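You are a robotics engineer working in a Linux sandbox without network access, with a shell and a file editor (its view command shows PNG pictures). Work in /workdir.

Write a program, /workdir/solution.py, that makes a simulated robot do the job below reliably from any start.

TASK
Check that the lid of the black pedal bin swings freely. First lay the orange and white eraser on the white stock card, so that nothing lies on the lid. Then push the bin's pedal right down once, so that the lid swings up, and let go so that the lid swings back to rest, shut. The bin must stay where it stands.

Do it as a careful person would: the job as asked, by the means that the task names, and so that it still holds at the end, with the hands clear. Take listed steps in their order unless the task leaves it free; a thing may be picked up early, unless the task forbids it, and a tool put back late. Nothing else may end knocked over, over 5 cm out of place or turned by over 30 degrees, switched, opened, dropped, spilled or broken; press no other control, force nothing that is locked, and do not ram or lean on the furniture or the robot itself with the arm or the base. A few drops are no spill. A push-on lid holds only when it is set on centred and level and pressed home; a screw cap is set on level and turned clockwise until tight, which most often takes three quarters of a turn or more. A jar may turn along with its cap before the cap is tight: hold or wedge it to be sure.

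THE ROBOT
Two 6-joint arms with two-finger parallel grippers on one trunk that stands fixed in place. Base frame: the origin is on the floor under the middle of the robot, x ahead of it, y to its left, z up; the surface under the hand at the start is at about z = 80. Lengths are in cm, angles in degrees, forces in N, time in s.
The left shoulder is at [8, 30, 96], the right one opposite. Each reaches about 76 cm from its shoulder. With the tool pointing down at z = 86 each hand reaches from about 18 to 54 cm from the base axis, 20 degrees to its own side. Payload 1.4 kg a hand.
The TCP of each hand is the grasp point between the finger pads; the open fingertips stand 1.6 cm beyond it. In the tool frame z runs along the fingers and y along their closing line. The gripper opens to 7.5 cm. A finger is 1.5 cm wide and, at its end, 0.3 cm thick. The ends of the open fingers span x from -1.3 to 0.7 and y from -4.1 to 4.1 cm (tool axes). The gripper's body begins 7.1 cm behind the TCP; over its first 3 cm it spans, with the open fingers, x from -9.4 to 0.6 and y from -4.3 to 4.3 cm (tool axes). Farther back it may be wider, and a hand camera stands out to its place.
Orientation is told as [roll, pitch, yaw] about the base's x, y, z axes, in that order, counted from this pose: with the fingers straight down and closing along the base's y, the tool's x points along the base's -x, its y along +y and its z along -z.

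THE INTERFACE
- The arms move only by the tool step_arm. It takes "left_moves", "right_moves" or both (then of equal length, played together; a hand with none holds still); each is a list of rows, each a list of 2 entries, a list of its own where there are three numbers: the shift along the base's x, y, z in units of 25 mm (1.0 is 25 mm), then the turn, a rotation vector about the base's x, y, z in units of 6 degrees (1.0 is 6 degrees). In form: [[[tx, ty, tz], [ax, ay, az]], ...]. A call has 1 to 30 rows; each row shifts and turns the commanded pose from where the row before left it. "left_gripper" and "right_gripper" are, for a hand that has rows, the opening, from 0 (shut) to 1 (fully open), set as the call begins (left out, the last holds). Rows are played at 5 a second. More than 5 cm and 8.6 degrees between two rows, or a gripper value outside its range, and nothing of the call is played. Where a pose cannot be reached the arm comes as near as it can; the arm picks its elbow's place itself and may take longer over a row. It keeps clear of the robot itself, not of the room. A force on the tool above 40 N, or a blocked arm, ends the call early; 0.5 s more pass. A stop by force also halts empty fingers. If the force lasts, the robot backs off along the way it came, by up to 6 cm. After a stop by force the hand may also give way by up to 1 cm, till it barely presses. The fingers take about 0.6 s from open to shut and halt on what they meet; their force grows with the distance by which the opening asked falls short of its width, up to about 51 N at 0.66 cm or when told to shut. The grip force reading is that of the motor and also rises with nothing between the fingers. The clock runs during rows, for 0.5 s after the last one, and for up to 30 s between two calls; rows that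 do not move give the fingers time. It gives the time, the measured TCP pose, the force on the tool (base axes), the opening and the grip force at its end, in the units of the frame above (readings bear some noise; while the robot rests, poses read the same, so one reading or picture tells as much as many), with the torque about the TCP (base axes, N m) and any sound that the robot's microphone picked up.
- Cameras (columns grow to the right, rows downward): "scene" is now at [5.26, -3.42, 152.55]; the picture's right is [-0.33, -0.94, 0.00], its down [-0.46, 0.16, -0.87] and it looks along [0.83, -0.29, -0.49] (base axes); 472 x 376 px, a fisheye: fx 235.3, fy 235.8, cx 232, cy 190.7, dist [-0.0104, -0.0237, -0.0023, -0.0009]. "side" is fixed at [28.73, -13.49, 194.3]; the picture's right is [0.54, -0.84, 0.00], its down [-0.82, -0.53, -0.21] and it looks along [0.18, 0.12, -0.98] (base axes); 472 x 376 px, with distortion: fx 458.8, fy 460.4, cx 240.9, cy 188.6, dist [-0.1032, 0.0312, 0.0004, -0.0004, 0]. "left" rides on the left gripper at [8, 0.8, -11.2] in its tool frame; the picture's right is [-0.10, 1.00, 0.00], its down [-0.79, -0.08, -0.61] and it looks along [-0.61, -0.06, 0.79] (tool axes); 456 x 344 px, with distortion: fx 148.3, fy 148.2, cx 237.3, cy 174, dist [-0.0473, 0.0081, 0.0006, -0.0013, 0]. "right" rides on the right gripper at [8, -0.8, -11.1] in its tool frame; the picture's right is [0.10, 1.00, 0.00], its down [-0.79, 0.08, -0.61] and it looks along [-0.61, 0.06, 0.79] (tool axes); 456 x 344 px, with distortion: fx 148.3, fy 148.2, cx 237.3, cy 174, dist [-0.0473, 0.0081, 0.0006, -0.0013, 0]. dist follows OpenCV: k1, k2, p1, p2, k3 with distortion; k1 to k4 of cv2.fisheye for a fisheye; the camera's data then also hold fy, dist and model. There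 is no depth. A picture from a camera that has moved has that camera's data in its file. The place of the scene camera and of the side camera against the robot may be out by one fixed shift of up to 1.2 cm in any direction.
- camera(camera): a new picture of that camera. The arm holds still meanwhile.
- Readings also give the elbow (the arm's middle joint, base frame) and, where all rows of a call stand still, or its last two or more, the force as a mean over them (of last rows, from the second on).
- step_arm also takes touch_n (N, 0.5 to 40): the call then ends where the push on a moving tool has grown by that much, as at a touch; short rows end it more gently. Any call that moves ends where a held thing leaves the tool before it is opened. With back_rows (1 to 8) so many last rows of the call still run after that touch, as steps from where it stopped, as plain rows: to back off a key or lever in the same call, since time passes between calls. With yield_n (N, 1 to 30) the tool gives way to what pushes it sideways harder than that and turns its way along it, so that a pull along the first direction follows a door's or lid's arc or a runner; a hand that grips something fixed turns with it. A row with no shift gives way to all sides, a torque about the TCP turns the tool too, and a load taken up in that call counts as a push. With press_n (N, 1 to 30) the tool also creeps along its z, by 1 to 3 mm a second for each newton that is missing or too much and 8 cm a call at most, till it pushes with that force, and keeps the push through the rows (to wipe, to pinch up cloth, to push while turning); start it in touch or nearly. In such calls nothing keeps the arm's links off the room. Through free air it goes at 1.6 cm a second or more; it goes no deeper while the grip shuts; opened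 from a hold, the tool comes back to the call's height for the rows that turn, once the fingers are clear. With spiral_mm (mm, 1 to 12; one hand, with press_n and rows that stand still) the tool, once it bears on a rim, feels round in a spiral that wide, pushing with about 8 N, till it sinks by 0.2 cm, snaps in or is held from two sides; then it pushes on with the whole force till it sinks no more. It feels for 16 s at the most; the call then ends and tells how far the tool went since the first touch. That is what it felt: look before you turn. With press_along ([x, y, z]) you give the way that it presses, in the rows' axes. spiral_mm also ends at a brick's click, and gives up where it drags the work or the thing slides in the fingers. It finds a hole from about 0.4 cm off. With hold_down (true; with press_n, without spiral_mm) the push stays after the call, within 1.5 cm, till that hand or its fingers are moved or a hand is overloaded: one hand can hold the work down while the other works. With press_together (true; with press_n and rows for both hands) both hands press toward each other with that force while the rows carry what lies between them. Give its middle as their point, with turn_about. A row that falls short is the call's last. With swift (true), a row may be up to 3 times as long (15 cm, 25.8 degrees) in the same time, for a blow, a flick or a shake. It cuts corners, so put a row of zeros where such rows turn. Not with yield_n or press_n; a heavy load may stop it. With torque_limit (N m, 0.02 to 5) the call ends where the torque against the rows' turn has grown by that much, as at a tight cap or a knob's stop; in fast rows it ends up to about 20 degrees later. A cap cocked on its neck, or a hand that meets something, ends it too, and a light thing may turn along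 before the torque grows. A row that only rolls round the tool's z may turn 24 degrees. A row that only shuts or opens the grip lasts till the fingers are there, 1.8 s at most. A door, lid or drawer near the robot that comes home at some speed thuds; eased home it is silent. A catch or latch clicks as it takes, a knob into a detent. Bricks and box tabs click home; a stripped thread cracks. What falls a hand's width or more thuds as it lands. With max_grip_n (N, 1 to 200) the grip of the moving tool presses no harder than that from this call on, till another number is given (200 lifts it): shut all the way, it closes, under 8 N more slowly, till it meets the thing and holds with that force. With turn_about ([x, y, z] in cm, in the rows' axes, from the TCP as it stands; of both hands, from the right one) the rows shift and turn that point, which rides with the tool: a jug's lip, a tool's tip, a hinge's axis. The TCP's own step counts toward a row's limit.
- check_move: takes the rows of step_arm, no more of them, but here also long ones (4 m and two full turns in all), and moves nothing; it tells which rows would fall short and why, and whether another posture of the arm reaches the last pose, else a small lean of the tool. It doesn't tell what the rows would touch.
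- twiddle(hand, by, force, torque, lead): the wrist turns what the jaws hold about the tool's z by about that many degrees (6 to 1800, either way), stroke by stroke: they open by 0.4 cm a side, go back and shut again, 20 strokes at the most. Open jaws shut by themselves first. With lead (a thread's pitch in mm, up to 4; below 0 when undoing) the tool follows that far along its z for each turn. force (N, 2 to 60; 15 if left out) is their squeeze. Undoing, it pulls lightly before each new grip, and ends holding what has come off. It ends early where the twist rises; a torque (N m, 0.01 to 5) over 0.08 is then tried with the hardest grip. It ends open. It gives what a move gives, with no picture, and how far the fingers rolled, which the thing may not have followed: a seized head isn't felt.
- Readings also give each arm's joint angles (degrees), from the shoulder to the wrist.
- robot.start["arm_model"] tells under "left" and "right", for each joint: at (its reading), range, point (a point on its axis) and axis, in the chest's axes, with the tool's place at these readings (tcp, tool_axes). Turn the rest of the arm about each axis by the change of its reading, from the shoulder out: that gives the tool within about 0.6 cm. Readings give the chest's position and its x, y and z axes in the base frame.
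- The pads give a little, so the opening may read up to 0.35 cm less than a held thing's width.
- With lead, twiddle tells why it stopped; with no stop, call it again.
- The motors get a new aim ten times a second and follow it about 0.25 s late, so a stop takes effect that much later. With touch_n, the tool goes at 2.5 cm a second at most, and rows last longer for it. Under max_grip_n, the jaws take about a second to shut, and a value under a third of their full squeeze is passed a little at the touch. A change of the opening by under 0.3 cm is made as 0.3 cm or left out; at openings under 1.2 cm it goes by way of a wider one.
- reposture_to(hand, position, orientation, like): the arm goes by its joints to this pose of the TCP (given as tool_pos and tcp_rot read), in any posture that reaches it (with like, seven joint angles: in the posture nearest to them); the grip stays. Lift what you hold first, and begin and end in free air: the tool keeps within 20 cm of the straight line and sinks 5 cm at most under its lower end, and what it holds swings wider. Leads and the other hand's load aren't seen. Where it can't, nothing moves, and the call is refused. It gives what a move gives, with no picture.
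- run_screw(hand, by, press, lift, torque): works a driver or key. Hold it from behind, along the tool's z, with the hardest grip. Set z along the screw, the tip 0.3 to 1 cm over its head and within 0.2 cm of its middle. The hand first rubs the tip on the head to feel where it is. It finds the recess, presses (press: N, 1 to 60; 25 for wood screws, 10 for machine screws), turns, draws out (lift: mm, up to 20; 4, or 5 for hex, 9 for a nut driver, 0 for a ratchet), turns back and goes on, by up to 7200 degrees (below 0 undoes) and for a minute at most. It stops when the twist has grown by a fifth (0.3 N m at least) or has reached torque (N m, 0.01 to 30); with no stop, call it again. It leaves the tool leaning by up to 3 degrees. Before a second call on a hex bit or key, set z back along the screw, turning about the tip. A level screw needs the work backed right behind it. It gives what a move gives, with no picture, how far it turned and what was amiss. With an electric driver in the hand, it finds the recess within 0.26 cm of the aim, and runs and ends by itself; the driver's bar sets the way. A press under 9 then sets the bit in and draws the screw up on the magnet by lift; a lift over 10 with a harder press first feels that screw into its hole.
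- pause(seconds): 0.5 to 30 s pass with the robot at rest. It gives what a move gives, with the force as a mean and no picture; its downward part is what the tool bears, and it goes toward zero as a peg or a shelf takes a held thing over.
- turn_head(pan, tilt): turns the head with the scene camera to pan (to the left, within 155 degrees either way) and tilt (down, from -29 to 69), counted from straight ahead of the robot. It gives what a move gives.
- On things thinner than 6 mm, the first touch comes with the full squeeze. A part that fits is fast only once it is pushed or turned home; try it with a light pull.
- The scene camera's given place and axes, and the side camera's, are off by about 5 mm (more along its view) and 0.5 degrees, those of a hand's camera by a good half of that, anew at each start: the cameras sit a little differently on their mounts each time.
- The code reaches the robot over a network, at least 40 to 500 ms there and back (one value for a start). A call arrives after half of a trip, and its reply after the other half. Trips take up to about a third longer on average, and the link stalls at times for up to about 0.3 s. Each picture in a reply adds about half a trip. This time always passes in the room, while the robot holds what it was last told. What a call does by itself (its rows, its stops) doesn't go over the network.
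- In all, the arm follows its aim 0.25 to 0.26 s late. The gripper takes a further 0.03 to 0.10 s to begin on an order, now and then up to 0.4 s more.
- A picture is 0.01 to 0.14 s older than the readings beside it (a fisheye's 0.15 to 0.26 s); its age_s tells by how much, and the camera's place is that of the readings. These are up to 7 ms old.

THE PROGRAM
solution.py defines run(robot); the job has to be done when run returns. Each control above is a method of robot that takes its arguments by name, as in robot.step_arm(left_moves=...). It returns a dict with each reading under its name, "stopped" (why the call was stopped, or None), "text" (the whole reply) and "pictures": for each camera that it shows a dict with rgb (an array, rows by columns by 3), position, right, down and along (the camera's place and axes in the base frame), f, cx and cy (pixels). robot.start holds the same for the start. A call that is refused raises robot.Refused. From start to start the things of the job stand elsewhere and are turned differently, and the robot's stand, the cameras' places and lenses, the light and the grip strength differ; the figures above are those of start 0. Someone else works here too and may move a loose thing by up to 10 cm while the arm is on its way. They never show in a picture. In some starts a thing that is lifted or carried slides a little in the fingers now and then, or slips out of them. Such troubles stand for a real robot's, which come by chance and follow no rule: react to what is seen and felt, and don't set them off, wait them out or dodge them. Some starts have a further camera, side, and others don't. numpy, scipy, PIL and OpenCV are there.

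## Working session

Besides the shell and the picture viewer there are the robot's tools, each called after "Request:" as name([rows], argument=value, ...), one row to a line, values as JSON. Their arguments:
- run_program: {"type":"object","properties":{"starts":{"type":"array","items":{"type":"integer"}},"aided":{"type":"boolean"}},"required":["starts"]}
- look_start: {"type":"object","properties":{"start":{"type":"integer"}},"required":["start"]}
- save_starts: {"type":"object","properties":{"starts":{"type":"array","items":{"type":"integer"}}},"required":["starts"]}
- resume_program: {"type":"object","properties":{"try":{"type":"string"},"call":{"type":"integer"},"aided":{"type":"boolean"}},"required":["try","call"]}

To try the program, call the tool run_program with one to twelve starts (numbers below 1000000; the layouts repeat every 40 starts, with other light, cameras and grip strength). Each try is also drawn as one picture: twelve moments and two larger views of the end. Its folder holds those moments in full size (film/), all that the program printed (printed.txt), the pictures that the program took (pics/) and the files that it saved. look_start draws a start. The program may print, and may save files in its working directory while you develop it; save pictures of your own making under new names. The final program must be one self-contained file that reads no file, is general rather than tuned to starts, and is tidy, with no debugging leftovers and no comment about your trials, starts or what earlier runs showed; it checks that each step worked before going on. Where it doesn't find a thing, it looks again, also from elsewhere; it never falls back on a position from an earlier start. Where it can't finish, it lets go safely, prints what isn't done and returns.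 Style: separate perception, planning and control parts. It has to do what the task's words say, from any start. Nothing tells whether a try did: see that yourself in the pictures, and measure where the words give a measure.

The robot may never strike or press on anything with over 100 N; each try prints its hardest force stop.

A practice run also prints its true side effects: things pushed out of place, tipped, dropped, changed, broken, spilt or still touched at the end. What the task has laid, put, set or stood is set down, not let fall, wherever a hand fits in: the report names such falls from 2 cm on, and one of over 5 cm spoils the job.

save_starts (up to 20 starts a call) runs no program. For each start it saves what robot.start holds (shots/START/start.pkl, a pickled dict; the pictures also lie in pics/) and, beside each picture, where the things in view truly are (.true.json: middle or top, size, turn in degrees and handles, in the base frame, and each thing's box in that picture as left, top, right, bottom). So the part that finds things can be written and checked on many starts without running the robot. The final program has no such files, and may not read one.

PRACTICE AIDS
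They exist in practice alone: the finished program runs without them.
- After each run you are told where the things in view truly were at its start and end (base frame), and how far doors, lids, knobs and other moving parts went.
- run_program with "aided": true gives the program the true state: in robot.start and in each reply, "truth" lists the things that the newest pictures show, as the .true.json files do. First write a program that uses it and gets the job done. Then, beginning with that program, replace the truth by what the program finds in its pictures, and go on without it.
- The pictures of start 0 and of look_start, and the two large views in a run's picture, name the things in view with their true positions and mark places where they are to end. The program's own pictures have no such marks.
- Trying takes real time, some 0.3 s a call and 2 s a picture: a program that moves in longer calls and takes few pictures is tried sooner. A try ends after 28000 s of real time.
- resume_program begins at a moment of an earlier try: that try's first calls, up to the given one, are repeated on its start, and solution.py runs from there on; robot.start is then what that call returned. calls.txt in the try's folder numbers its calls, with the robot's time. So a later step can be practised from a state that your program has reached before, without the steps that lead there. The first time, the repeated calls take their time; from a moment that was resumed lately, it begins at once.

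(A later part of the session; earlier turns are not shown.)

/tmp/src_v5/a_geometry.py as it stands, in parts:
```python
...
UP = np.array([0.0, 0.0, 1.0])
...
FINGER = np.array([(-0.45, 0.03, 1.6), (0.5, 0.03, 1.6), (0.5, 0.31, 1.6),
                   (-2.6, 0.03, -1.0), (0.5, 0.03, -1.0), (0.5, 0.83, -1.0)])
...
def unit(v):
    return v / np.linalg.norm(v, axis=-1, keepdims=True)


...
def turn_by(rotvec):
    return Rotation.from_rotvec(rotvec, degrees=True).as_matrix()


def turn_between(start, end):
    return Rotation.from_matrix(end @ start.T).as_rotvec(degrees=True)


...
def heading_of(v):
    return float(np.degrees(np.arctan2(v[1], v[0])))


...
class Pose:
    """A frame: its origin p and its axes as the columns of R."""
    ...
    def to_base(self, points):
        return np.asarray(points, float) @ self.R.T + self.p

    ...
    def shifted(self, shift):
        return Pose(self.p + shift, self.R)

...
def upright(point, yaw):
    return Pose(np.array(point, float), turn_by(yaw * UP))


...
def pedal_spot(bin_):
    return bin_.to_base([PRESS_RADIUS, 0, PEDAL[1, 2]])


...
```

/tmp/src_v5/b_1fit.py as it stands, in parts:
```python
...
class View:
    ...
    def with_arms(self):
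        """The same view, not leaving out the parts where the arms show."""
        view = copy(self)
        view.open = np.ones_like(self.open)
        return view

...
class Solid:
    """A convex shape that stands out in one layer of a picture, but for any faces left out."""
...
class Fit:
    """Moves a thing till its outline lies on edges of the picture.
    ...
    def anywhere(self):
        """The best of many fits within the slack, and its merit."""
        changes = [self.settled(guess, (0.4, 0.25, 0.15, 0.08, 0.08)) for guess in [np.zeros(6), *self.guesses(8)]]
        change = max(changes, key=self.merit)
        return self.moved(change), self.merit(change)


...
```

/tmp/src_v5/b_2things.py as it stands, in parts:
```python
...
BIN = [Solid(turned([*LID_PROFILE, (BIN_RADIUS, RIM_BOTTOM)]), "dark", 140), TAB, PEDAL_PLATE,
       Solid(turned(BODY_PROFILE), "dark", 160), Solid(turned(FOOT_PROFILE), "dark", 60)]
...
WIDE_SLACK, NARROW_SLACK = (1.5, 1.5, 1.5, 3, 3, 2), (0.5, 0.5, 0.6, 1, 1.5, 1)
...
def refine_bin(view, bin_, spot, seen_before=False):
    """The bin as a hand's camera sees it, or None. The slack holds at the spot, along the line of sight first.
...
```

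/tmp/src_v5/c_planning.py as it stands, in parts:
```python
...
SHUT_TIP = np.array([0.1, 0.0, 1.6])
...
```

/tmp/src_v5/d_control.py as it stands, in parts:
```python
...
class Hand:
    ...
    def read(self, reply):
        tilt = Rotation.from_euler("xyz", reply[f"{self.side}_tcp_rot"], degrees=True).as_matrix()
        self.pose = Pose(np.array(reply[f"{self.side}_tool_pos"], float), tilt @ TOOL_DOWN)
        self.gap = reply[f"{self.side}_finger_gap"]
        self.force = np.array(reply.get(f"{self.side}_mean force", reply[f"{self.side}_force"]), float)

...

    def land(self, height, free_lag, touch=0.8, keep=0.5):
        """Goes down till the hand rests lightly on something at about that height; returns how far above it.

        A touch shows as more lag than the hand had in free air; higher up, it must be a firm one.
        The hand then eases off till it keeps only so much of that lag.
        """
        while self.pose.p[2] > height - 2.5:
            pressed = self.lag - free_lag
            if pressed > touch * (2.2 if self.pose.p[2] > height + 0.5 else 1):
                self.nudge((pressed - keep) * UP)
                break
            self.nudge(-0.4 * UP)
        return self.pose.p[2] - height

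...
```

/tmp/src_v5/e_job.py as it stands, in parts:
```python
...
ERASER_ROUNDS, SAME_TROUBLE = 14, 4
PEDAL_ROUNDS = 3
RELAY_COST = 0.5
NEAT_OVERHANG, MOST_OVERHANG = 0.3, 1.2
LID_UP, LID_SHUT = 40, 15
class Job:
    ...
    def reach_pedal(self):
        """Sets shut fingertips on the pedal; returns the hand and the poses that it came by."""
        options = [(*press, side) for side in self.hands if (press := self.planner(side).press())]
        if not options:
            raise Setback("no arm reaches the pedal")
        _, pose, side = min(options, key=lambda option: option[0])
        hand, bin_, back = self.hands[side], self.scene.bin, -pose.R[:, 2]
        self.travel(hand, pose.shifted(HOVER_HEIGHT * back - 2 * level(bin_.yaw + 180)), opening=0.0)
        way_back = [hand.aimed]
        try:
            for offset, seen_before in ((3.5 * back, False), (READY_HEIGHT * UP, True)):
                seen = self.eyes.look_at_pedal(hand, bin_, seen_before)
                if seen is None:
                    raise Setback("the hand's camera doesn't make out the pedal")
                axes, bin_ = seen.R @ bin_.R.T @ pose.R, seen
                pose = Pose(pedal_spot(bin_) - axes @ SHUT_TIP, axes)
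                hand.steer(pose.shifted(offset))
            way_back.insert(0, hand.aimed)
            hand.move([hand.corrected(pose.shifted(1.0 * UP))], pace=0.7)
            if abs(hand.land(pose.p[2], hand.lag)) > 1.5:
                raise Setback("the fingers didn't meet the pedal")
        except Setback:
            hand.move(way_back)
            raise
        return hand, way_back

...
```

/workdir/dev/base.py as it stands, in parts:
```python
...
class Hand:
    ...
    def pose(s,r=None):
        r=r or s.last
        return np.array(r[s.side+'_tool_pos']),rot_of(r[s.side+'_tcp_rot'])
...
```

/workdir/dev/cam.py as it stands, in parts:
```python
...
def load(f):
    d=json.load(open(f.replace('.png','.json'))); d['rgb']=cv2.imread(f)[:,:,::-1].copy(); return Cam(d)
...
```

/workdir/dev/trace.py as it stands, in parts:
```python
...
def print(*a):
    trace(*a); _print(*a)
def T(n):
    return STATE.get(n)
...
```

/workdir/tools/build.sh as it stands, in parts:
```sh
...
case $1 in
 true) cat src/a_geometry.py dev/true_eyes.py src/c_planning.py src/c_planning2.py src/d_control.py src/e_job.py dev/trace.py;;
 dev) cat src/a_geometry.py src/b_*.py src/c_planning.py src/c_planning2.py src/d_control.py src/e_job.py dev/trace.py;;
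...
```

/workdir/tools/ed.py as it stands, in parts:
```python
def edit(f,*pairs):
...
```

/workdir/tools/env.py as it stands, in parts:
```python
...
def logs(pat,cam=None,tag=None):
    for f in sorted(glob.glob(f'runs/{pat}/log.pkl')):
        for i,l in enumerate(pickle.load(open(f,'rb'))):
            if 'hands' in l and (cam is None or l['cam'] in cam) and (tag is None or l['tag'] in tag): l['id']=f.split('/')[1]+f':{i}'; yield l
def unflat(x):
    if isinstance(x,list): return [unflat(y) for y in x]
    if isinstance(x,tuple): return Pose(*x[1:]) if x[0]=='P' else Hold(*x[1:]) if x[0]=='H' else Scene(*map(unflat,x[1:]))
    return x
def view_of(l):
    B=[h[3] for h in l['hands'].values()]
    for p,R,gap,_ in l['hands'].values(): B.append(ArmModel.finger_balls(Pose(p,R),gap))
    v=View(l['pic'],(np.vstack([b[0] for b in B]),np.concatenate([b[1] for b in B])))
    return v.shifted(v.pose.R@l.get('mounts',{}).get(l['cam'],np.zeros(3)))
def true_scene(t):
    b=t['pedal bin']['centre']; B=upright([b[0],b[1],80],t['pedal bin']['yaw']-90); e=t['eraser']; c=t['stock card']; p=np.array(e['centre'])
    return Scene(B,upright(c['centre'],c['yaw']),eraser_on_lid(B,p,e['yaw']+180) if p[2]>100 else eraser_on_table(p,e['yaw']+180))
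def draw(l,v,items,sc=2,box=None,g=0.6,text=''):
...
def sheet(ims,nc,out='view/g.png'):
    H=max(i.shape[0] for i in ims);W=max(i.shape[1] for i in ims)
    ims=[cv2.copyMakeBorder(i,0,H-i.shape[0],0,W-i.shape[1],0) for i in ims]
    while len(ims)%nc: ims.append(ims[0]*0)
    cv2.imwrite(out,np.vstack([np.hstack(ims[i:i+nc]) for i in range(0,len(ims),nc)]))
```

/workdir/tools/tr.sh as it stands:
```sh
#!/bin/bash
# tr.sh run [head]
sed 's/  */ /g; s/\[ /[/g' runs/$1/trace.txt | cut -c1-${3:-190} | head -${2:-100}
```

```bash
cd /workdir && tools/tr.sh 028_start30 100 220 | tail -24; python3 - <<'E'
import pickle, numpy as np
np.set_printoptions(precision=2,suppress=True,linewidth=200)
M=pickle.load(open('runs/028_start30/moves.pkl','rb'))
n=0
for m in M:
    if 'reach_pedal' in m['fn']:
        n+=1
        if n<24: print(m['t'],m['side'],m['pose'][1],'lag',m['pose'][1]-m['aim'][1],'F',m['force'],m['fn'][-3:])
E
```

```text
 61.4 look_at_card card [43.6 5.9 79.2] y53 tilt 28 a-0.7 E[43.8, 8.1, 91.4] y44.0 t24 C[43.9, 7.5] y-127.0
 71.7 grip (0.0, 2) gap 2.18 E[42.9, 6.7, 83.2] y44.0 t24
 81.6 land 0.08 free 0.6 [44.4 6.39 80.8 ] lag[0.8 0.8 0.7] F[1. 2. -1.] gap 2.18 E[43.5, 7.1, 81.4] y44.0 t14
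 84.8 grip (0.6106666666666667,) gap 4.59 E[43.4, 7.0, 80.7] y44.0 t0
 87.3 rise gap 4.59 E[43.4, 7.0, 80.7] y44.0 t0
 87.3 release_on h44 l42 c1.1 [43.6 5.9 80.6] E[43.4, 7.0, 80.7] y44.0 t0 C[43.9, 7.5] y-127.0
 92.5 survey bin [55.8 -15.1 80. ] y180 card [44.6 7.8 80. ] y52 er [44.1 7.3 80.6] y-137 E[43.4, 7.0, 80.7] y44.0 t0 C[43.9, 7.5] y-127.0
 101.5 look_at_pedal [40.7 -17. 85.3] turn [0.8 -1.7 1.9]
 106.3 look_at_pedal [40.8 -16.9 85.4] turn [1.8 -0.9 2.7]
 127.4 land -1.71 free 0.6 [40.85 -16.47 85.15] lag[0.5 0.2 1.1] F[-2. 0. 5.] gap 0.0 E[43.4, 7.0, 80.7] y44.0 t0
Trying again: the fingers didn't meet the pedal.
 134.9 survey bin [55.8 -15.1 80. ] y180 card [44.6 7.8 80. ] y52 er [44.1 7.3 80.6] y-137 E[43.4, 7.0, 80.7] y44.0 t0 C[43.9, 7.5] y-127.0
 143.6 look_at_pedal [40.7 -17. 85.2] turn [0.7 -1.7 2. ]
 148.5 look_at_pedal [40.8 -16.8 85.4] turn [1.8 -0.8 2.4]
 168.5 land -1.69 free 0.6 [40.68 -16.44 85.19] lag[0.4 0.2 1.1] F[-1. 1. 5.] gap 0.0 E[43.4, 7.0, 80.7] y44.0 t0
Trying again: the fingers didn't meet the pedal.
 175.9 survey bin [55.8 -15.1 80. ] y180 card [44.6 7.8 80. ] y52 er [44.1 7.3 80.6] y-137 E[43.4, 7.0, 80.7] y44.0 t0 C[43.9, 7.5] y-127.0
 184.7 look_at_pedal [40.7 -17. 85.3] turn [-0.7 -0.4 1.4]
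 189.5 look_at_pedal [40.7 -16.8 85.6] turn [0.1 0.5 2.1]
 210.9 land -1.79 free 0.6 [40.64 -16.39 85.27] lag[0.4 0.2 1.1] F[-2. 1. 6.] gap 0.0 E[43.4, 7.0, 80.7] y44.0 t0
Trying again: the fingers didn't meet the pedal.
 218.5 survey bin [55.8 -15.1 80. ] y180 card [44.6 7.8 80. ] y52 er [44.1 7.3 80.6] y-137 E[43.4, 7.0, 80.7] y44.0 t0 C[43.9, 7.5] y-127.0
Not done: push the pedal right down and let go; see the lid shut and the eraser in place (the pedal didn't move).
time 218.5 calls 87
101.5 right [ 36.67 -14.16  93.04] lag [0.16 0.27 0.57] F [-0.1  1.2  1.5] ['reach_pedal', 'travel', 'move']
106.3 right [ 38.98 -16.78  90.03] lag [0.19 0.12 0.57] F [0.1 1.6 2.6] ['reach_pedal', 'steer', 'move']
109.1 right [ 39.88 -16.96  88.59] lag [-0.18 -0.1   0.1 ] F [-4.8 -2.4 -0.2] ['reach_pedal', 'steer', 'move']
110.4 right [ 40.31 -16.69  89.01] lag [-0.12 -0.05  0.04] F [ 0.   0.5 -0.8] ['reach_pedal', 'steer', 'move']
111.9 right [ 40.52 -16.57  88.41] lag [0.15 0.12 0.59] F [-0.1  0.2  1.9] ['work_pedal', 'reach_pedal', 'move']
113.2 right [ 40.53 -16.5   88.04] lag [0.16 0.19 0.62] F [-0.5 -0.1  1.7] ['land', 'nudge', 'move']
114.5 right [ 40.52 -16.54  87.57] lag [0.15 0.15 0.55] F [-1.3 -0.2  2.2] ['land', 'nudge', 'move']
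115.7 right [ 40.54 -16.53  87.18] lag [0.17 0.16 0.56] F [-0.6  1.2  1.7] ['land', 'nudge', 'move']
117.0 right [ 40.52 -16.52  86.8 ] lag [0.15 0.17 0.58] F [0.2 0.2 1.1] ['land', 'nudge', 'move']
118.3 right [ 40.52 -16.54  86.39] lag [0.15 0.15 0.57] F [-0.6  0.7  1.5] ['land', 'nudge', 'move']
119.7 right [ 40.59 -16.49  85.95] lag [0.22 0.2  0.53] F [0.4 1.7 0.8] ['land', 'nudge', 'move']
121.0 right [ 40.61 -16.48  85.55] lag [0.24 0.21 0.53] F [-0.1  1.3  1.4] ['land', 'nudge', 'move']
122.3 right [ 40.52 -16.58  85.21] lag [0.15 0.11 0.59] F [-0.9 -0.4  1.8] ['land', 'nudge', 'move']
123.6 right [ 40.56 -16.56  85.19] lag [0.19 0.13 0.97] F [-0.7  0.3  3.7] ['land', 'nudge', 'move']
124.9 right [ 40.68 -16.5   85.16] lag [0.31 0.19 1.34] F [-1.2 -0.1  6.6] ['land', 'nudge', 'move']
126.2 right [ 40.85 -16.48  85.15] lag [0.48 0.21 1.73] F [-1.9  0.4  8.9] ['land', 'nudge', 'move']
127.4 right [ 40.85 -16.47  85.15] lag [0.48 0.22 1.09] F [-2.1  0.   5.1] ['land', 'nudge', 'move']
129.5 right [ 36.51 -14.6   92.09] lag [ 0.   -0.17 -0.38] F [-0.9 -1.5 -2.4] ['work_pedal', 'reach_pedal', 'move']
143.6 right [ 36.55 -14.15  92.95] lag [0.07 0.27 0.48] F [0.2 0.1 2.2] ['reach_pedal', 'travel', 'move']
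148.5 right [ 39.04 -16.74  90.09] lag [0.17 0.15 0.57] F [0.3 0.7 0.8] ['reach_pedal', 'steer', 'move']
151.4 right [ 39.94 -17.03  88.73] lag [-0.1  -0.17  0.22] F [-2.3 -0.2 -0.2] ['reach_pedal', 'steer', 'move']
152.7 right [ 40.27 -16.65  88.98] lag [-0.05 -0.11  0.13] F [-3.9 -3.4 -1.1] ['reach_pedal', 'steer', 'move']
154.2 right [ 40.54 -16.43  88.38] lag [0.28 0.18 0.63] F [0.2 0.1 2.1] ['work_pedal', 'reach_pedal', 'move']
```

```bash
cd /workdir && cat tools/w1.py; cat tools/env.py; for d in runs/02[3-6]_*; do grep -B1 -A3 "look_at_pedal" $d/trace.txt | grep -E " land " | tail -1 | awk -v d=$d '{print d,$3,$5}'; done | awk '{print $2}' | sort -n | tr '\n' ' '
```

```text
exec(open('tools/env.py').read())
ims=[]
for l in logs(sys.argv[1],('left','right'),('look_at_lid','look_at_eraser')):
    if l['id'].split(':')[1] not in sys.argv[2].split(','): print('skip',l['id'],l['cam'],l['tag']); continue
    v=view_of(l); sc=unflat(l['args'])[0]; T=true_scene(l['truth'])
    slack=(1.5,1.5,1.5,3,3,2) if l['tag']=='look_at_lid' else (0.5,0.5,0.6,1,1.5,1)
    b,m=Fit(v,BIN,sc.bin,slack,upright(sc.eraser.p,heading_of(sc.eraser.p-v.pose.p))).anywhere()
    s2=sc.with_bin(b)
    print(l['id'],l['cam'],l['tag'],'merit',m,'er',s2.eraser.p,'true',T.eraser.p,'sleeve',sleeve_showing(v,s2.eraser,b,3),sleeve_showing(v,T.eraser,T.bin,3))
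    ims.append(draw(l,v,[(BIN,T.bin,(0,255,0)),(BIN,b,(0,0,255)),(ERASER,s2.eraser,(0,0,255)),(ERASER,T.eraser,(0,255,0))],sc=1.6,g=0.45))
sheet(ims,2)
import os; os.environ['OMP_NUM_THREADS']=os.environ['OPENBLAS_NUM_THREADS']='1'
import sys,pickle,glob,time,json; sys.path[:0]=['dev','tools']
for f in ['src/a_geometry.py']+sorted(glob.glob('src/b_*.py'))+['src/c_planning.py','src/c_planning2.py']: exec(compile(open(f).read(),f,'exec'))
np.set_printoptions(precision=2,suppress=True,linewidth=170)
def logs(pat,cam=None,tag=None):
    for f in sorted(glob.glob(f'runs/{pat}/log.pkl')):
        for i,l in enumerate(pickle.load(open(f,'rb'))):
            if 'hands' in l and (cam is None or l['cam'] in cam) and (tag is None or l['tag'] in tag): l['id']=f.split('/')[1]+f':{i}'; yield l
def unflat(x):
    if isinstance(x,list): return [unflat(y) for y in x]
    if isinstance(x,tuple): return Pose(*x[1:]) if x[0]=='P' else Hold(*x[1:]) if x[0]=='H' else Scene(*map(unflat,x[1:]))
    return x
def view_of(l):
    B=[h[3] for h in l['hands'].values()]
    for p,R,gap,_ in l['hands'].values(): B.append(ArmModel.finger_balls(Pose(p,R),gap))
    v=View(l['pic'],(np.vstack([b[0] for b in B]),np.concatenate([b[1] for b in B])))
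    return v.shifted(v.pose.R@l.get('mounts',{}).get(l['cam'],np.zeros(3)))
def true_scene(t):
    b=t['pedal bin']['centre']; B=upright([b[0],b[1],80],t['pedal bin']['yaw']-90); e=t['eraser']; c=t['stock card']; p=np.array(e['centre'])
    return Scene(B,upright(c['centre'],c['yaw']),eraser_on_lid(B,p,e['yaw']+180) if p[2]>100 else eraser_on_table(p,e['yaw']+180))
def draw(l,v,items,sc=2,box=None,g=0.6,text=''):
    rgb=l['pic']['rgb']; x0,y0,x1,y1=box or (0,0,rgb.shape[1],rgb.shape[0])
    pad=cv2.copyMakeBorder((rgb*(0.6+0.4*v.open[...,None])).astype(np.uint8),200,200,200,200,0)
    im=cv2.resize((255*(pad[y0+200:y1+200,x0+200:x1+200,::-1]/255.)**g).astype(np.uint8),None,fx=sc,fy=sc,interpolation=cv2.INTER_CUBIC)
    for solids,pose,col in items:
        if pose is None: continue
        for u in (Outline.of(solids,pose,v).in_picture(v,pose)[0]-[x0,y0]+0.5)*sc-0.5:
            if np.abs(u).max()<4000: cv2.circle(im,tuple(int(round(a*8)) for a in u),8,col,-1,cv2.LINE_AA,3)
    cv2.putText(im,text or l['id'],(3,12),0,0.45,(0,255,255),1)
    return im
def sheet(ims,nc,out='view/g.png'):
    H=max(i.shape[0] for i in ims);W=max(i.shape[1] for i in ims)
    ims=[cv2.copyMakeBorder(i,0,H-i.shape[0],0,W-i.shape[1],0) for i in ims]
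    while len(ims)%nc: ims.append(ims[0]*0)
    cv2.imwrite(out,np.vstack([np.hstack(ims[i:i+nc]) for i in range(0,len(ims),nc)]))
-0.81 -0.78 -0.77 -0.67 -0.66 -0.62 -0.61 -0.59 -0.58 -0.58 -0.51 -0.50 -0.47 -0.47 -0.46 -0.46 -0.43 -0.43 -0.42 -0.41 -0.37 -0.36 -0.35 -0.35 -0.33 -0.32 -0.32 -0.31 -0.30 -0.30 -0.26 -0.26 -0.25 -0.23 -0.22 -0.19 -0.15 -0.14 -0.14 -0.14 0.01 0.12 0.23 0.37 0.42 0.76 1.29 
```

```bash
cd /workdir && head -3 runs/028_start30/trace.txt | cut -c1-200; cat > tools/q1.py <<'E'
exec(open('tools/env.py').read())
ims=[]
for l in logs(sys.argv[1],('left','right'),('look_at_pedal',)):
    if len(ims)>=int(sys.argv[2]): break
    v=view_of(l); b0,seen=unflat(l['args'])[:2]; T=true_scene(l['truth'])
    b=refine_bin(v,b0,pedal_spot(b0),seen)
    p,R,gap,_=l['hands'][l['cam']]; tool=Pose(p,R)
    print(l['id'],l['cam'],'spot',pedal_spot(b),'prior',pedal_spot(b0),'true',pedal_spot(T.bin),'tip',tool.to_base(SHUT_TIP),'cam',v.pose.p,'mount',l['mounts'][l['cam']])
    fingers=[Solid((FINGER+[0,gap/2,0])*[1,s,1],'dark',30) for s in (-1,1)]
    ims.append(draw(l,v.with_arms(),[(BIN,T.bin,(0,255,0)),(BIN,b,(0,0,255)),(fingers,tool,(255,255,0))],sc=2.6,box=(90,0,330,240),g=0.45))
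sheet(ims,2)
E
python3 tools/q1.py 028_start30 4
```

```text
mounts {'left': [0.02, -0.25, -0.33], 'right': [0.2, 0.31, -0.44]} True
   9.2 survey bin [ 55.8 -15.1  80. ] y180 card [44.6  7.8 80. ] y52 er [ 55.4 -17.3 119.4] y-132 E[54.8, -17.0, 119.4] y50.0 t4 C[43.9, 7.5] y-127.0
   9.2 choose_grasp right c0.6 h48 l68 a-0.1 W [ 54.4 -17.  119.9] skew 0
028_start30:12 right spot [ 40.73 -16.99  85.26] prior [ 41.41 -15.05  84.4 ] true [ 40.6 -15.   84.4] tip [ 37.22 -14.34  91.55] cam [ 33.6  -21.52 104.93] mount [ 0.2   0.31 -0.44]
028_start30:13 right spot [ 40.83 -16.86  85.37] prior [ 40.73 -16.99  85.26] true [ 40.6 -15.   84.4] tip [ 39.58 -16.95  88.55] cam [ 35.82 -24.17 101.89] mount [ 0.2   0.31 -0.44]
028_start30:15 right spot [ 40.71 -16.98  85.23] prior [ 41.39 -15.04  84.4 ] true [ 40.6 -15.   84.4] tip [ 37.1  -14.33  91.46] cam [ 33.49 -21.55 104.83] mount [ 0.2   0.31 -0.44]
028_start30:16 right spot [ 40.79 -16.84  85.39] prior [ 40.71 -16.98  85.23] true [ 40.6 -15.   84.4] tip [ 39.65 -16.91  88.62] cam [ 35.86 -24.14 101.91] mount [ 0.2   0.31 -0.44]
```

View /workdir/view/g.png

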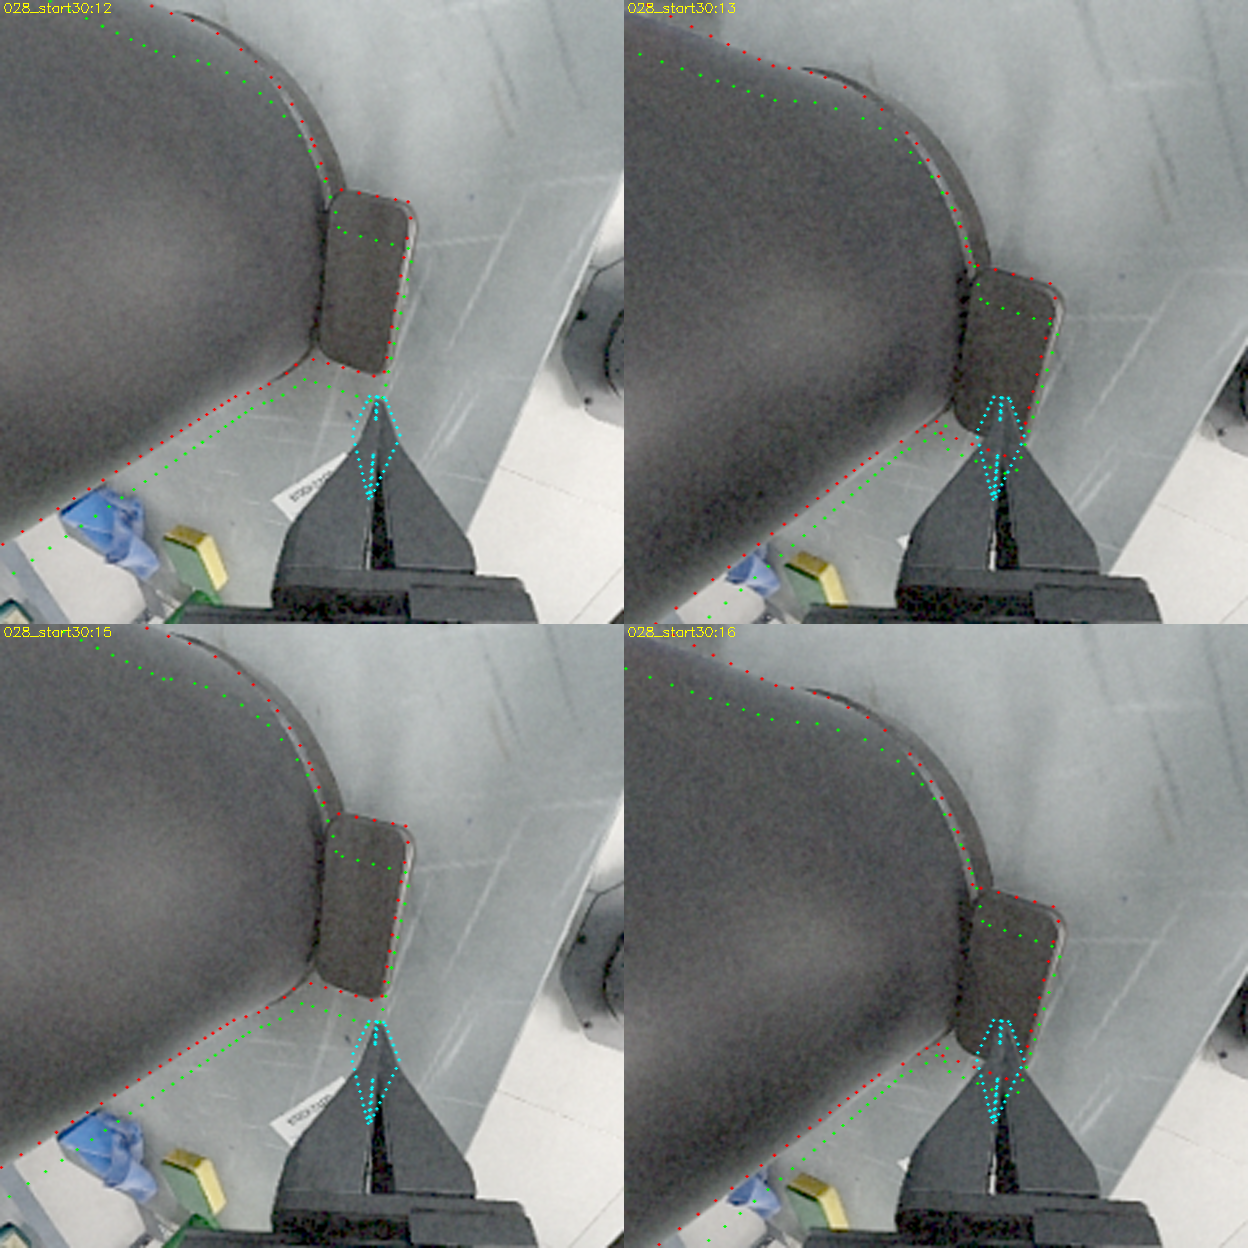

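```bash
cd /workdir && cat > tools/q2.py <<'E'
exec(open('tools/env.py').read())
ims=[]
for l in list(logs(sys.argv[1],('left','right'),('look_at_pedal',)))[:2]:
    v=view_of(l); b0,seen=unflat(l['args'])[:2]
    b=refine_bin(v,b0,pedal_spot(b0),seen); s=pedal_spot(b); ray=unit(s-v.pose.p)
    for d in (-1,0,0.7,1.4,2.1,2.8):
        st=b.shifted(d*ray); sp=pedal_spot(st)
        f,m=Fit(v,BIN,st,NARROW_SLACK,upright(sp,heading_of(ray))).anywhere()
        print(l['id'],d,pedal_spot(f),turn_between(turn_by(180*UP),f.R),round(m,3))
        if d==1.4: ims.append(draw(l,v.with_arms(),[(BIN,f,(0,255,0)),(BIN,b,(0,0,255))],sc=1.45,g=0.45))
sheet(ims,2)
E
python3 tools/q2.py 028_start30; python3 - <<'E'
import pickle, numpy as np, glob
np.set_printoptions(precision=2,suppress=True,linewidth=200)
fl=[];br=[]
for d in sorted(glob.glob('/workdir/runs/02[3-6]_*')):
    M=pickle.load(open(d+'/moves.pkl','rb'))
    R=[m for m in M if m['fn'][-2:]==['reach_pedal','move']]
    P=[m for m in M if 'press' in m['fn']]
    if not P: continue
    fl.append((R[-1]['pose'][1]-R[-1]['aim'][1])[2])
    z0=P[0]['pose'][1][2]
    m=next(m for m in P if m['pose'][1][2]<z0-0.25)
    br.append(((m['pose'][1]-m['aim'][1])[2],m['force'][2],(P[-1]['pose'][1]-P[-1]['aim'][1])[2],P[-1]['force'][2],z0-P[-1]['pose'][1][2]))
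print('free lag',np.sort(fl)); br=np.array(br); print('breakaway lag,F; end lag,F, travel'); print(br.min(0),np.median(br,0),br.max(0))
E
```

```text
028_start30:12 -1 [ 40.47 -17.03  86.36] [ 1.41 -1.87  1.81] 0.411
028_start30:12 0 [ 40.69 -17.03  85.37] [ 1.08 -2.    1.98] 0.458
028_start30:12 0.7 [ 40.8  -16.99  84.99] [ 1.   -1.97  2.07] 0.436
028_start30:12 1.4 [ 41.05 -16.7   84.16] [ 1.22 -1.92  2.11] 0.423
028_start30:12 2.1 [ 41.2  -16.46  83.51] [ 0.96 -1.46  1.79] 0.393
028_start30:12 2.8 [ 41.38 -16.3   82.83] [ 1.12 -1.64  1.73] 0.388
028_start30:13 -1 [ 40.45 -17.11  86.56] [ 2.13 -0.71  2.14] 0.386
028_start30:13 0 [ 40.7  -16.88  85.36] [ 2.04 -0.51  2.63] 0.432
028_start30:13 0.7 [ 40.87 -16.74  84.69] [ 2.46 -0.95  2.89] 0.433
028_start30:13 1.4 [ 40.87 -16.69  84.44] [ 2.42 -0.96  2.56] 0.418
028_start30:13 2.1 [ 41.02 -16.52  83.64] [ 2.33 -0.98  2.56] 0.403
028_start30:13 2.8 [ 41.19 -16.39  82.91] [ 2.63 -1.62  2.82] 0.378
free lag [-0.62 -0.5  -0.29 -0.23 -0.22 -0.18 -0.07  0.05  0.14  0.16  0.32  0.37  0.43  0.44  0.44  0.47  0.49  0.5   0.52  0.52  0.53  0.57  0.58  0.58  0.6   0.61  0.61  0.62  0.62  0.65  0.67  0.71  0.73
  0.74  0.74  0.75  0.76  0.79  0.83  0.84  0.85  0.86  0.87  0.89  0.89  0.94  0.97]
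breakaway lag,F; end lag,F, travel
[ 0.89  2.74  3.24 15.22  2.67] [ 4.21 14.08  5.61 17.72  2.85] [ 5.62 17.24  7.19 20.26  3.41]
```

View /workdir/view/g.png

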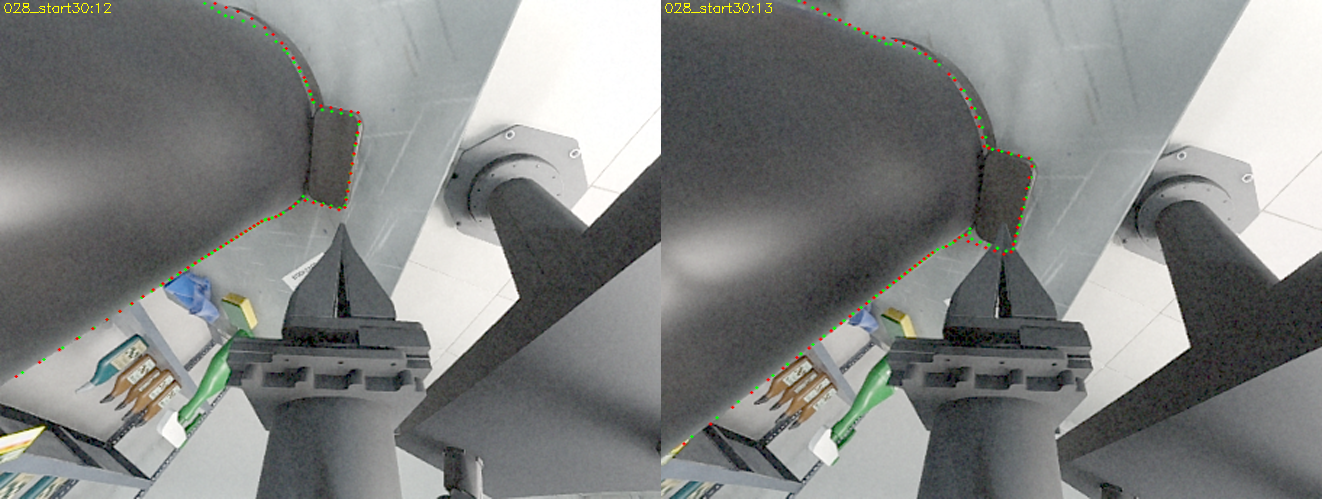

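```bash
cd /workdir && python3 - <<'E'
exec(open('tools/ed.py').read())
edit('src/d_control.py','def land(self, height, free_lag, touch=0.8, keep=0.5):','def land(self, height, free_lag, touch=0.8, keep=0.5, depth=2.5):')
edit('src/d_control.py','while self.pose.p[2] > height - 2.5:','while self.pose.p[2] > height - depth:')
edit('src/e_job.py','PEDAL_ROUNDS = 3\n','PEDAL_ROUNDS = 3\nPEDAL_BELOW, PEDAL_ABOVE = 3.0, 2.2\n')
edit('src/e_job.py','''        """Sets shut fingertips on the pedal; returns the hand and the poses that it came by."""
''','''        """Sets shut fingertips on the pedal; returns the hand and the poses that it came by.

        The camera tells the pedal's height only roughly, so any touch that is well above the table counts.
        """
''')
edit('src/e_job.py','if abs(hand.land(pose.p[2], hand.lag)) > 1.5:','if not -PEDAL_BELOW < hand.land(pose.p[2], hand.lag, depth=PEDAL_BELOW) < PEDAL_ABOVE:')
E
tools/build.sh dev; diff <(head -1700 solution.py) /tmp/solution_027.py | head -40
```

```text
1322c1322
<     def land(self, height, free_lag, touch=0.8, keep=0.5, depth=2.5):
---
>     def land(self, height, free_lag, touch=0.8, keep=0.5):
1328c1328
<         while self.pose.p[2] > height - depth:
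---
>         while self.pose.p[2] > height - 2.5:
1368d1367
< PEDAL_BELOW, PEDAL_ABOVE = 3.0, 2.2
1640,1643c1639
<         """Sets shut fingertips on the pedal; returns the hand and the poses that it came by.
< 
<         The camera tells the pedal's height only roughly, so any touch that is well above the table counts.
<         """
---
>         """Sets shut fingertips on the pedal; returns the hand and the poses that it came by."""
1661c1657
<             if not -PEDAL_BELOW < hand.land(pose.p[2], hand.lag, depth=PEDAL_BELOW) < PEDAL_ABOVE:
---
>             if abs(hand.land(pose.p[2], hand.lag)) > 1.5:
1698,1700d1693
< 
< 
< # ---- development only
```

Request:
run_program(starts=[30,34,70,72,110], aided=true)

```text
start 30: the program ran to its end; ended at 154 s after 84 calls; force stops 0; side effects: none; picture: runs/029_start30/film.png
truly, at the start (base frame, cm): eraser middle [54.8, -17.0, 119.4], turned 50.0 degrees; stock card middle [43.9, 7.5, 80.0], turned -127.0 degrees; pedal middle [41.5, -15.0, 83.9], turned to -0.0 degrees (shut 0.0, open 6.0); sponge middle [63.0, 28.0, 81.6]; spray bottle middle [62.5, 43.0, 93.5], turned -70.0 degrees; pedal bin middle [55.0, -15.0, 97.2], turned -90.0 degrees; spray bottle trigger middle [61.2, 46.4, 102.5], turned to -0.0 degrees (shut 0.0, open 20.0); rubber stamp middle [63.0, -43.0, 83.9], turned -90.0 degrees; pedal bin lid middle [54.9, -15.0, 116.3], turned to -0.0 degrees (shut 0.0, open 94.0); ink pad middle [72.0, -34.0, 80.8], turned -90.0 degrees; microfibre cloth middle [81.2, 32.7, 81.9], its own corners [[85.3, 43.1, 80.3], [90.8, 30.3, 80.3], [73.9, 25.5, 80.3], [81.5, 38.3, 84.5]], 32% lying open
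truly, at the end (base frame, cm): eraser middle [43.3, 7.2, 80.7], turned 44.0 degrees; stock card middle [43.9, 7.5, 80.0], turned -127.0 degrees; pedal middle [41.5, -15.0, 83.9], turned to -0.0 degrees (shut 0.0, open 6.0); spray bottle trigger middle [61.2, 46.4, 102.5], turned to -0.0 degrees (shut 0.0, open 20.0); spray bottle middle [62.5, 43.0, 93.5], turned -70.0 degrees; pedal bin middle [55.0, -15.0, 97.2], turned -90.0 degrees; rubber stamp middle [63.0, -43.0, 83.9], turned -90.0 degrees; pedal bin lid middle [54.9, -15.0, 116.3], turned to -0.0 degrees (shut 0.0, open 94.0); sponge middle [63.0, 28.0, 81.6]; ink pad middle [72.0, -34.0, 80.8], turned -90.0 degrees
truly, parts that move: pedal turns from 0 (shut) to 6 (open) degrees: -0 at the start, -0 to 6.5 on the way, -0 at the end; spray bottle trigger turns from 0 (shut) to 20 (open) degrees: -0 at the start, -0 to -0 on the way, -0 at the end; pedal bin lid turns from 0 (shut) to 94 (open) degrees: -0 at the start, -0 to 36.8 on the way, -0 at the end
Done: the eraser lies on the card, and the lid swung up and fell shut again.

start 34: the program ran to its end; ended at 209 s after 126 calls; force stops 0; side effects: none; picture: runs/029_start34/film.png
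truly, at the start (base frame, cm): eraser middle [57.8, -9.5, 119.4], turned 40.0 degrees; stock card middle [47.5, 10.9, 80.0], turned -58.0 degrees; pedal middle [41.5, -10.0, 83.9], turned to -0.0 degrees (shut 0.0, open 6.0); sponge middle [63.0, 33.0, 81.6]; pedal bin middle [55.0, -10.0, 97.2], turned -90.0 degrees; rubber stamp middle [63.0, -38.0, 83.9], turned -90.0 degrees; spray bottle middle [62.5, 48.0, 93.5], turned -70.0 degrees; ink pad middle [72.0, -29.0, 80.8], turned -90.0 degrees; spray bottle trigger middle [61.2, 51.4, 102.5], turned to -0.0 degrees (shut 0.0, open 20.0); pedal bin lid middle [54.9, -10.0, 116.3], turned to -0.0 degrees (shut 0.0, open 94.0); microfibre cloth middle [81.2, 37.7, 81.9], its own corners [[85.3, 48.1, 80.3], [90.8, 35.3, 80.3], [73.9, 30.5, 80.3], [81.5, 43.3, 84.5]], 32% lying open; price card middle [80.3, 15.0, 84.4], turned -90.0 degrees; label roll middle [83.0, -29.0, 83.1], turned -90.0 degrees; print key middle [71.2, -61.6, 85.2], slid to -0.0 (shut 0.0, open 0.3)
truly, at the end (base frame, cm): eraser middle [48.1, 12.0, 80.7], turned 32.0 degrees; stock card middle [48.2, 11.9, 80.0], turned -57.0 degrees; pedal middle [41.5, -10.0, 83.9], turned to -0.0 degrees (shut 0.0, open 6.0); spray bottle trigger middle [61.2, 51.4, 102.5], turned to -0.0 degrees (shut 0.0, open 20.0); spray bottle middle [62.5, 48.0, 93.5], turned -70.0 degrees; rubber stamp middle [63.0, -38.0, 83.9], turned -90.0 degrees; sponge middle [63.0, 33.0, 81.6]; pedal bin middle [55.0, -10.0, 97.2], turned -90.0 degrees; pedal bin lid middle [54.9, -10.0, 116.3], turned to -0.0 degrees (shut 0.0, open 94.0); ink pad middle [72.0, -29.0, 80.8], turned -90.0 degrees
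truly, parts that move: pedal turns from 0 (shut) to 6 (open) degrees: -0 at the start, -0 to 6.5 on the way, -0 at the end; spray bottle trigger turns from 0 (shut) to 20 (open) degrees: -0 at the start, -0 to -0 on the way, -0 at the end; pedal bin lid turns from 0 (shut) to 94 (open) degrees: -0 at the start, -0 to 29.6 on the way, -0 at the end; print key slides from 0 (shut) to 3 (open) mm: -0 at the start, -0 to -0 on the way, -0 at the end
Done: the eraser lies on the card, and the lid swung up and fell shut again.

start 70: the program ran to its end; ended at 136 s after 85 calls; force stops 0; side effects: none; picture: runs/029_start70/film.png
truly, at the start (base frame, cm): eraser middle [54.8, -17.0, 119.4], turned 50.0 degrees; stock card middle [43.9, 7.5, 80.0], turned -127.0 degrees; pedal middle [41.5, -15.0, 83.9], turned to -0.0 degrees (shut 0.0, open 6.0); sponge middle [63.0, 28.0, 81.6]; spray bottle middle [62.5, 43.0, 93.5], turned -70.0 degrees; pedal bin middle [55.0, -15.0, 97.2], turned -90.0 degrees; spray bottle trigger middle [61.2, 46.4, 102.5], turned to -0.0 degrees (shut 0.0, open 20.0); rubber stamp middle [63.0, -43.0, 83.9], turned -90.0 degrees; pedal bin lid middle [54.9, -15.0, 116.3], turned to -0.0 degrees (shut 0.0, open 94.0); ink pad middle [72.0, -34.0, 80.8], turned -90.0 degrees; microfibre cloth middle [81.2, 32.7, 81.9], its own corners [[85.3, 43.1, 80.3], [90.8, 30.3, 80.3], [73.9, 25.5, 80.3], [81.5, 38.3, 84.5]], 32% lying open
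truly, at the end (base frame, cm): eraser middle [43.6, 7.1, 80.7], turned 43.0 degrees; stock card middle [43.9, 7.5, 80.0], turned -127.0 degrees; pedal middle [41.5, -15.0, 83.9], turned to -0.0 degrees (shut 0.0, open 6.0); spray bottle trigger middle [61.2, 46.4, 102.5], turned to -0.0 degrees (shut 0.0, open 20.0); spray bottle middle [62.5, 43.0, 93.5], turned -70.0 degrees; pedal bin middle [55.0, -15.0, 97.2], turned -90.0 degrees; rubber stamp middle [63.0, -43.0, 83.9], turned -90.0 degrees; pedal bin lid middle [54.9, -15.0, 116.3], turned to -0.0 degrees (shut 0.0, open 94.0); sponge middle [63.0, 28.0, 81.6]; ink pad middle [72.0, -34.0, 80.8], turned -90.0 degrees
truly, parts that move: pedal turns from 0 (shut) to 6 (open) degrees: -0 at the start, -0 to 6.5 on the way, -0 at the end; spray bottle trigger turns from 0 (shut) to 20 (open) degrees: -0 at the start, -0 to -0 on the way, -0 at the end; pedal bin lid turns from 0 (shut) to 94 (open) degrees: -0 at the start, -0 to 43.4 on the way, -0 at the end
Done: the eraser lies on the card, and the lid swung up and fell shut again.

start 72: the program ran to its end; ended at 150 s after 91 calls; force stops 0; side effects: none; picture: runs/029_start72/film.png
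truly, at the start (base frame, cm): eraser middle [49.8, -14.9, 119.6], turned -132.0 degrees; stock card middle [43.0, 6.0, 80.0], turned 23.0 degrees; pedal middle [36.5, -15.0, 83.9], turned to -0.0 degrees (shut 0.0, open 6.0); sponge middle [58.0, 28.0, 81.6]; spray bottle middle [57.5, 43.0, 93.5], turned -70.0 degrees; pedal bin middle [50.0, -15.0, 97.2], turned -90.0 degrees; spray bottle trigger middle [56.2, 46.4, 102.5], turned to -0.0 degrees (shut 0.0, open 20.0); rubber stamp middle [58.0, -43.0, 83.9], turned -90.0 degrees; ink pad middle [67.0, -34.0, 80.8], turned -90.0 degrees; pedal bin lid middle [49.9, -15.0, 116.3], turned to -0.0 degrees (shut 0.0, open 94.0); microfibre cloth middle [76.2, 32.7, 81.9], its own corners [[80.3, 43.1, 80.3], [85.8, 30.3, 80.3], [68.9, 25.5, 80.3], [76.5, 38.3, 84.5]], 32% lying open; price card middle [75.3, 10.0, 84.4], turned -90.0 degrees
truly, at the end (base frame, cm): eraser middle [43.7, 5.3, 80.7], turned -148.0 degrees; stock card middle [43.1, 5.7, 80.0], turned 23.0 degrees; pedal middle [36.5, -15.0, 83.9], turned to -0.0 degrees (shut 0.0, open 6.0); spray bottle trigger middle [56.2, 46.4, 102.5], turned to -0.0 degrees (shut 0.0, open 20.0); spray bottle middle [57.5, 43.0, 93.5], turned -70.0 degrees; rubber stamp middle [58.0, -43.0, 83.9], turned -90.0 degrees; pedal bin middle [50.0, -15.0, 97.2], turned -90.0 degrees; pedal bin lid middle [49.9, -15.0, 116.3], turned to -0.0 degrees (shut 0.0, open 94.0); sponge middle [58.0, 28.0, 81.6]; ink pad middle [67.0, -34.0, 80.8], turned -90.0 degrees
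truly, parts that move: pedal turns from 0 (shut) to 6 (open) degrees: -0 at the start, -0 to 6.5 on the way, -0 at the end; spray bottle trigger turns from 0 (shut) to 20 (open) degrees: -0 at the start, -0 to -0 on the way, -0 at the end; pedal bin lid turns from 0 (shut) to 94 (open) degrees: -0 at the start, -0 to 68.2 on the way, -0 at the end
Done: the eraser lies on the card, and the lid swung up and fell shut again.

start 110: the program ran to its end; ended at 141 s after 88 calls; force stops 0; side effects: none; picture: runs/029_start110/film.png
truly, at the start (base frame, cm): eraser middle [54.8, -17.0, 119.4], turned 50.0 degrees; stock card middle [43.9, 7.5, 80.0], turned -127.0 degrees; pedal middle [41.5, -15.0, 83.9], turned to -0.0 degrees (shut 0.0, open 6.0); sponge middle [63.0, 28.0, 81.6]; spray bottle middle [62.5, 43.0, 93.5], turned -70.0 degrees; pedal bin middle [55.0, -15.0, 97.2], turned -90.0 degrees; rubber stamp middle [63.0, -43.0, 83.9], turned -90.0 degrees; pedal bin lid middle [54.9, -15.0, 116.3], turned to -0.0 degrees (shut 0.0, open 94.0); ink pad middle [72.0, -34.0, 80.8], turned -90.0 degrees; microfibre cloth middle [81.2, 32.7, 81.9], its own corners [[85.3, 43.1, 80.3], [90.8, 30.3, 80.3], [73.9, 25.5, 80.3], [81.5, 38.3, 84.5]], 32% lying open
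truly, at the end (base frame, cm): eraser middle [43.3, 7.3, 80.7], turned 44.0 degrees; stock card middle [43.7, 7.5, 80.0], turned -127.0 degrees; pedal middle [41.5, -15.0, 83.9], turned to -0.0 degrees (shut 0.0, open 6.0); spray bottle middle [62.5, 43.0, 93.5], turned -70.0 degrees; pedal bin middle [55.0, -15.0, 97.2], turned -90.0 degrees; rubber stamp middle [63.0, -43.0, 83.9], turned -90.0 degrees; pedal bin lid middle [54.9, -15.0, 116.3], turned to -0.0 degrees (shut 0.0, open 94.0); sponge middle [63.0, 28.0, 81.6]; ink pad middle [72.0, -34.0, 80.8], turned -90.0 degrees
truly, parts that move: pedal turns from 0 (shut) to 6 (open) degrees: -0 at the start, -0 to 6.5 on the way, -0 at the end; pedal bin lid turns from 0 (shut) to 94 (open) degrees: -0 at the start, -0 to 43.2 on the way, -0 at the end; spray bottle trigger turns from 0 (shut) to 20 (open) degrees: -0 at the start, -0 to -0 on the way, -0 at the end
Done: the eraser lies on the card, and the lid swung up and fell shut again.
```

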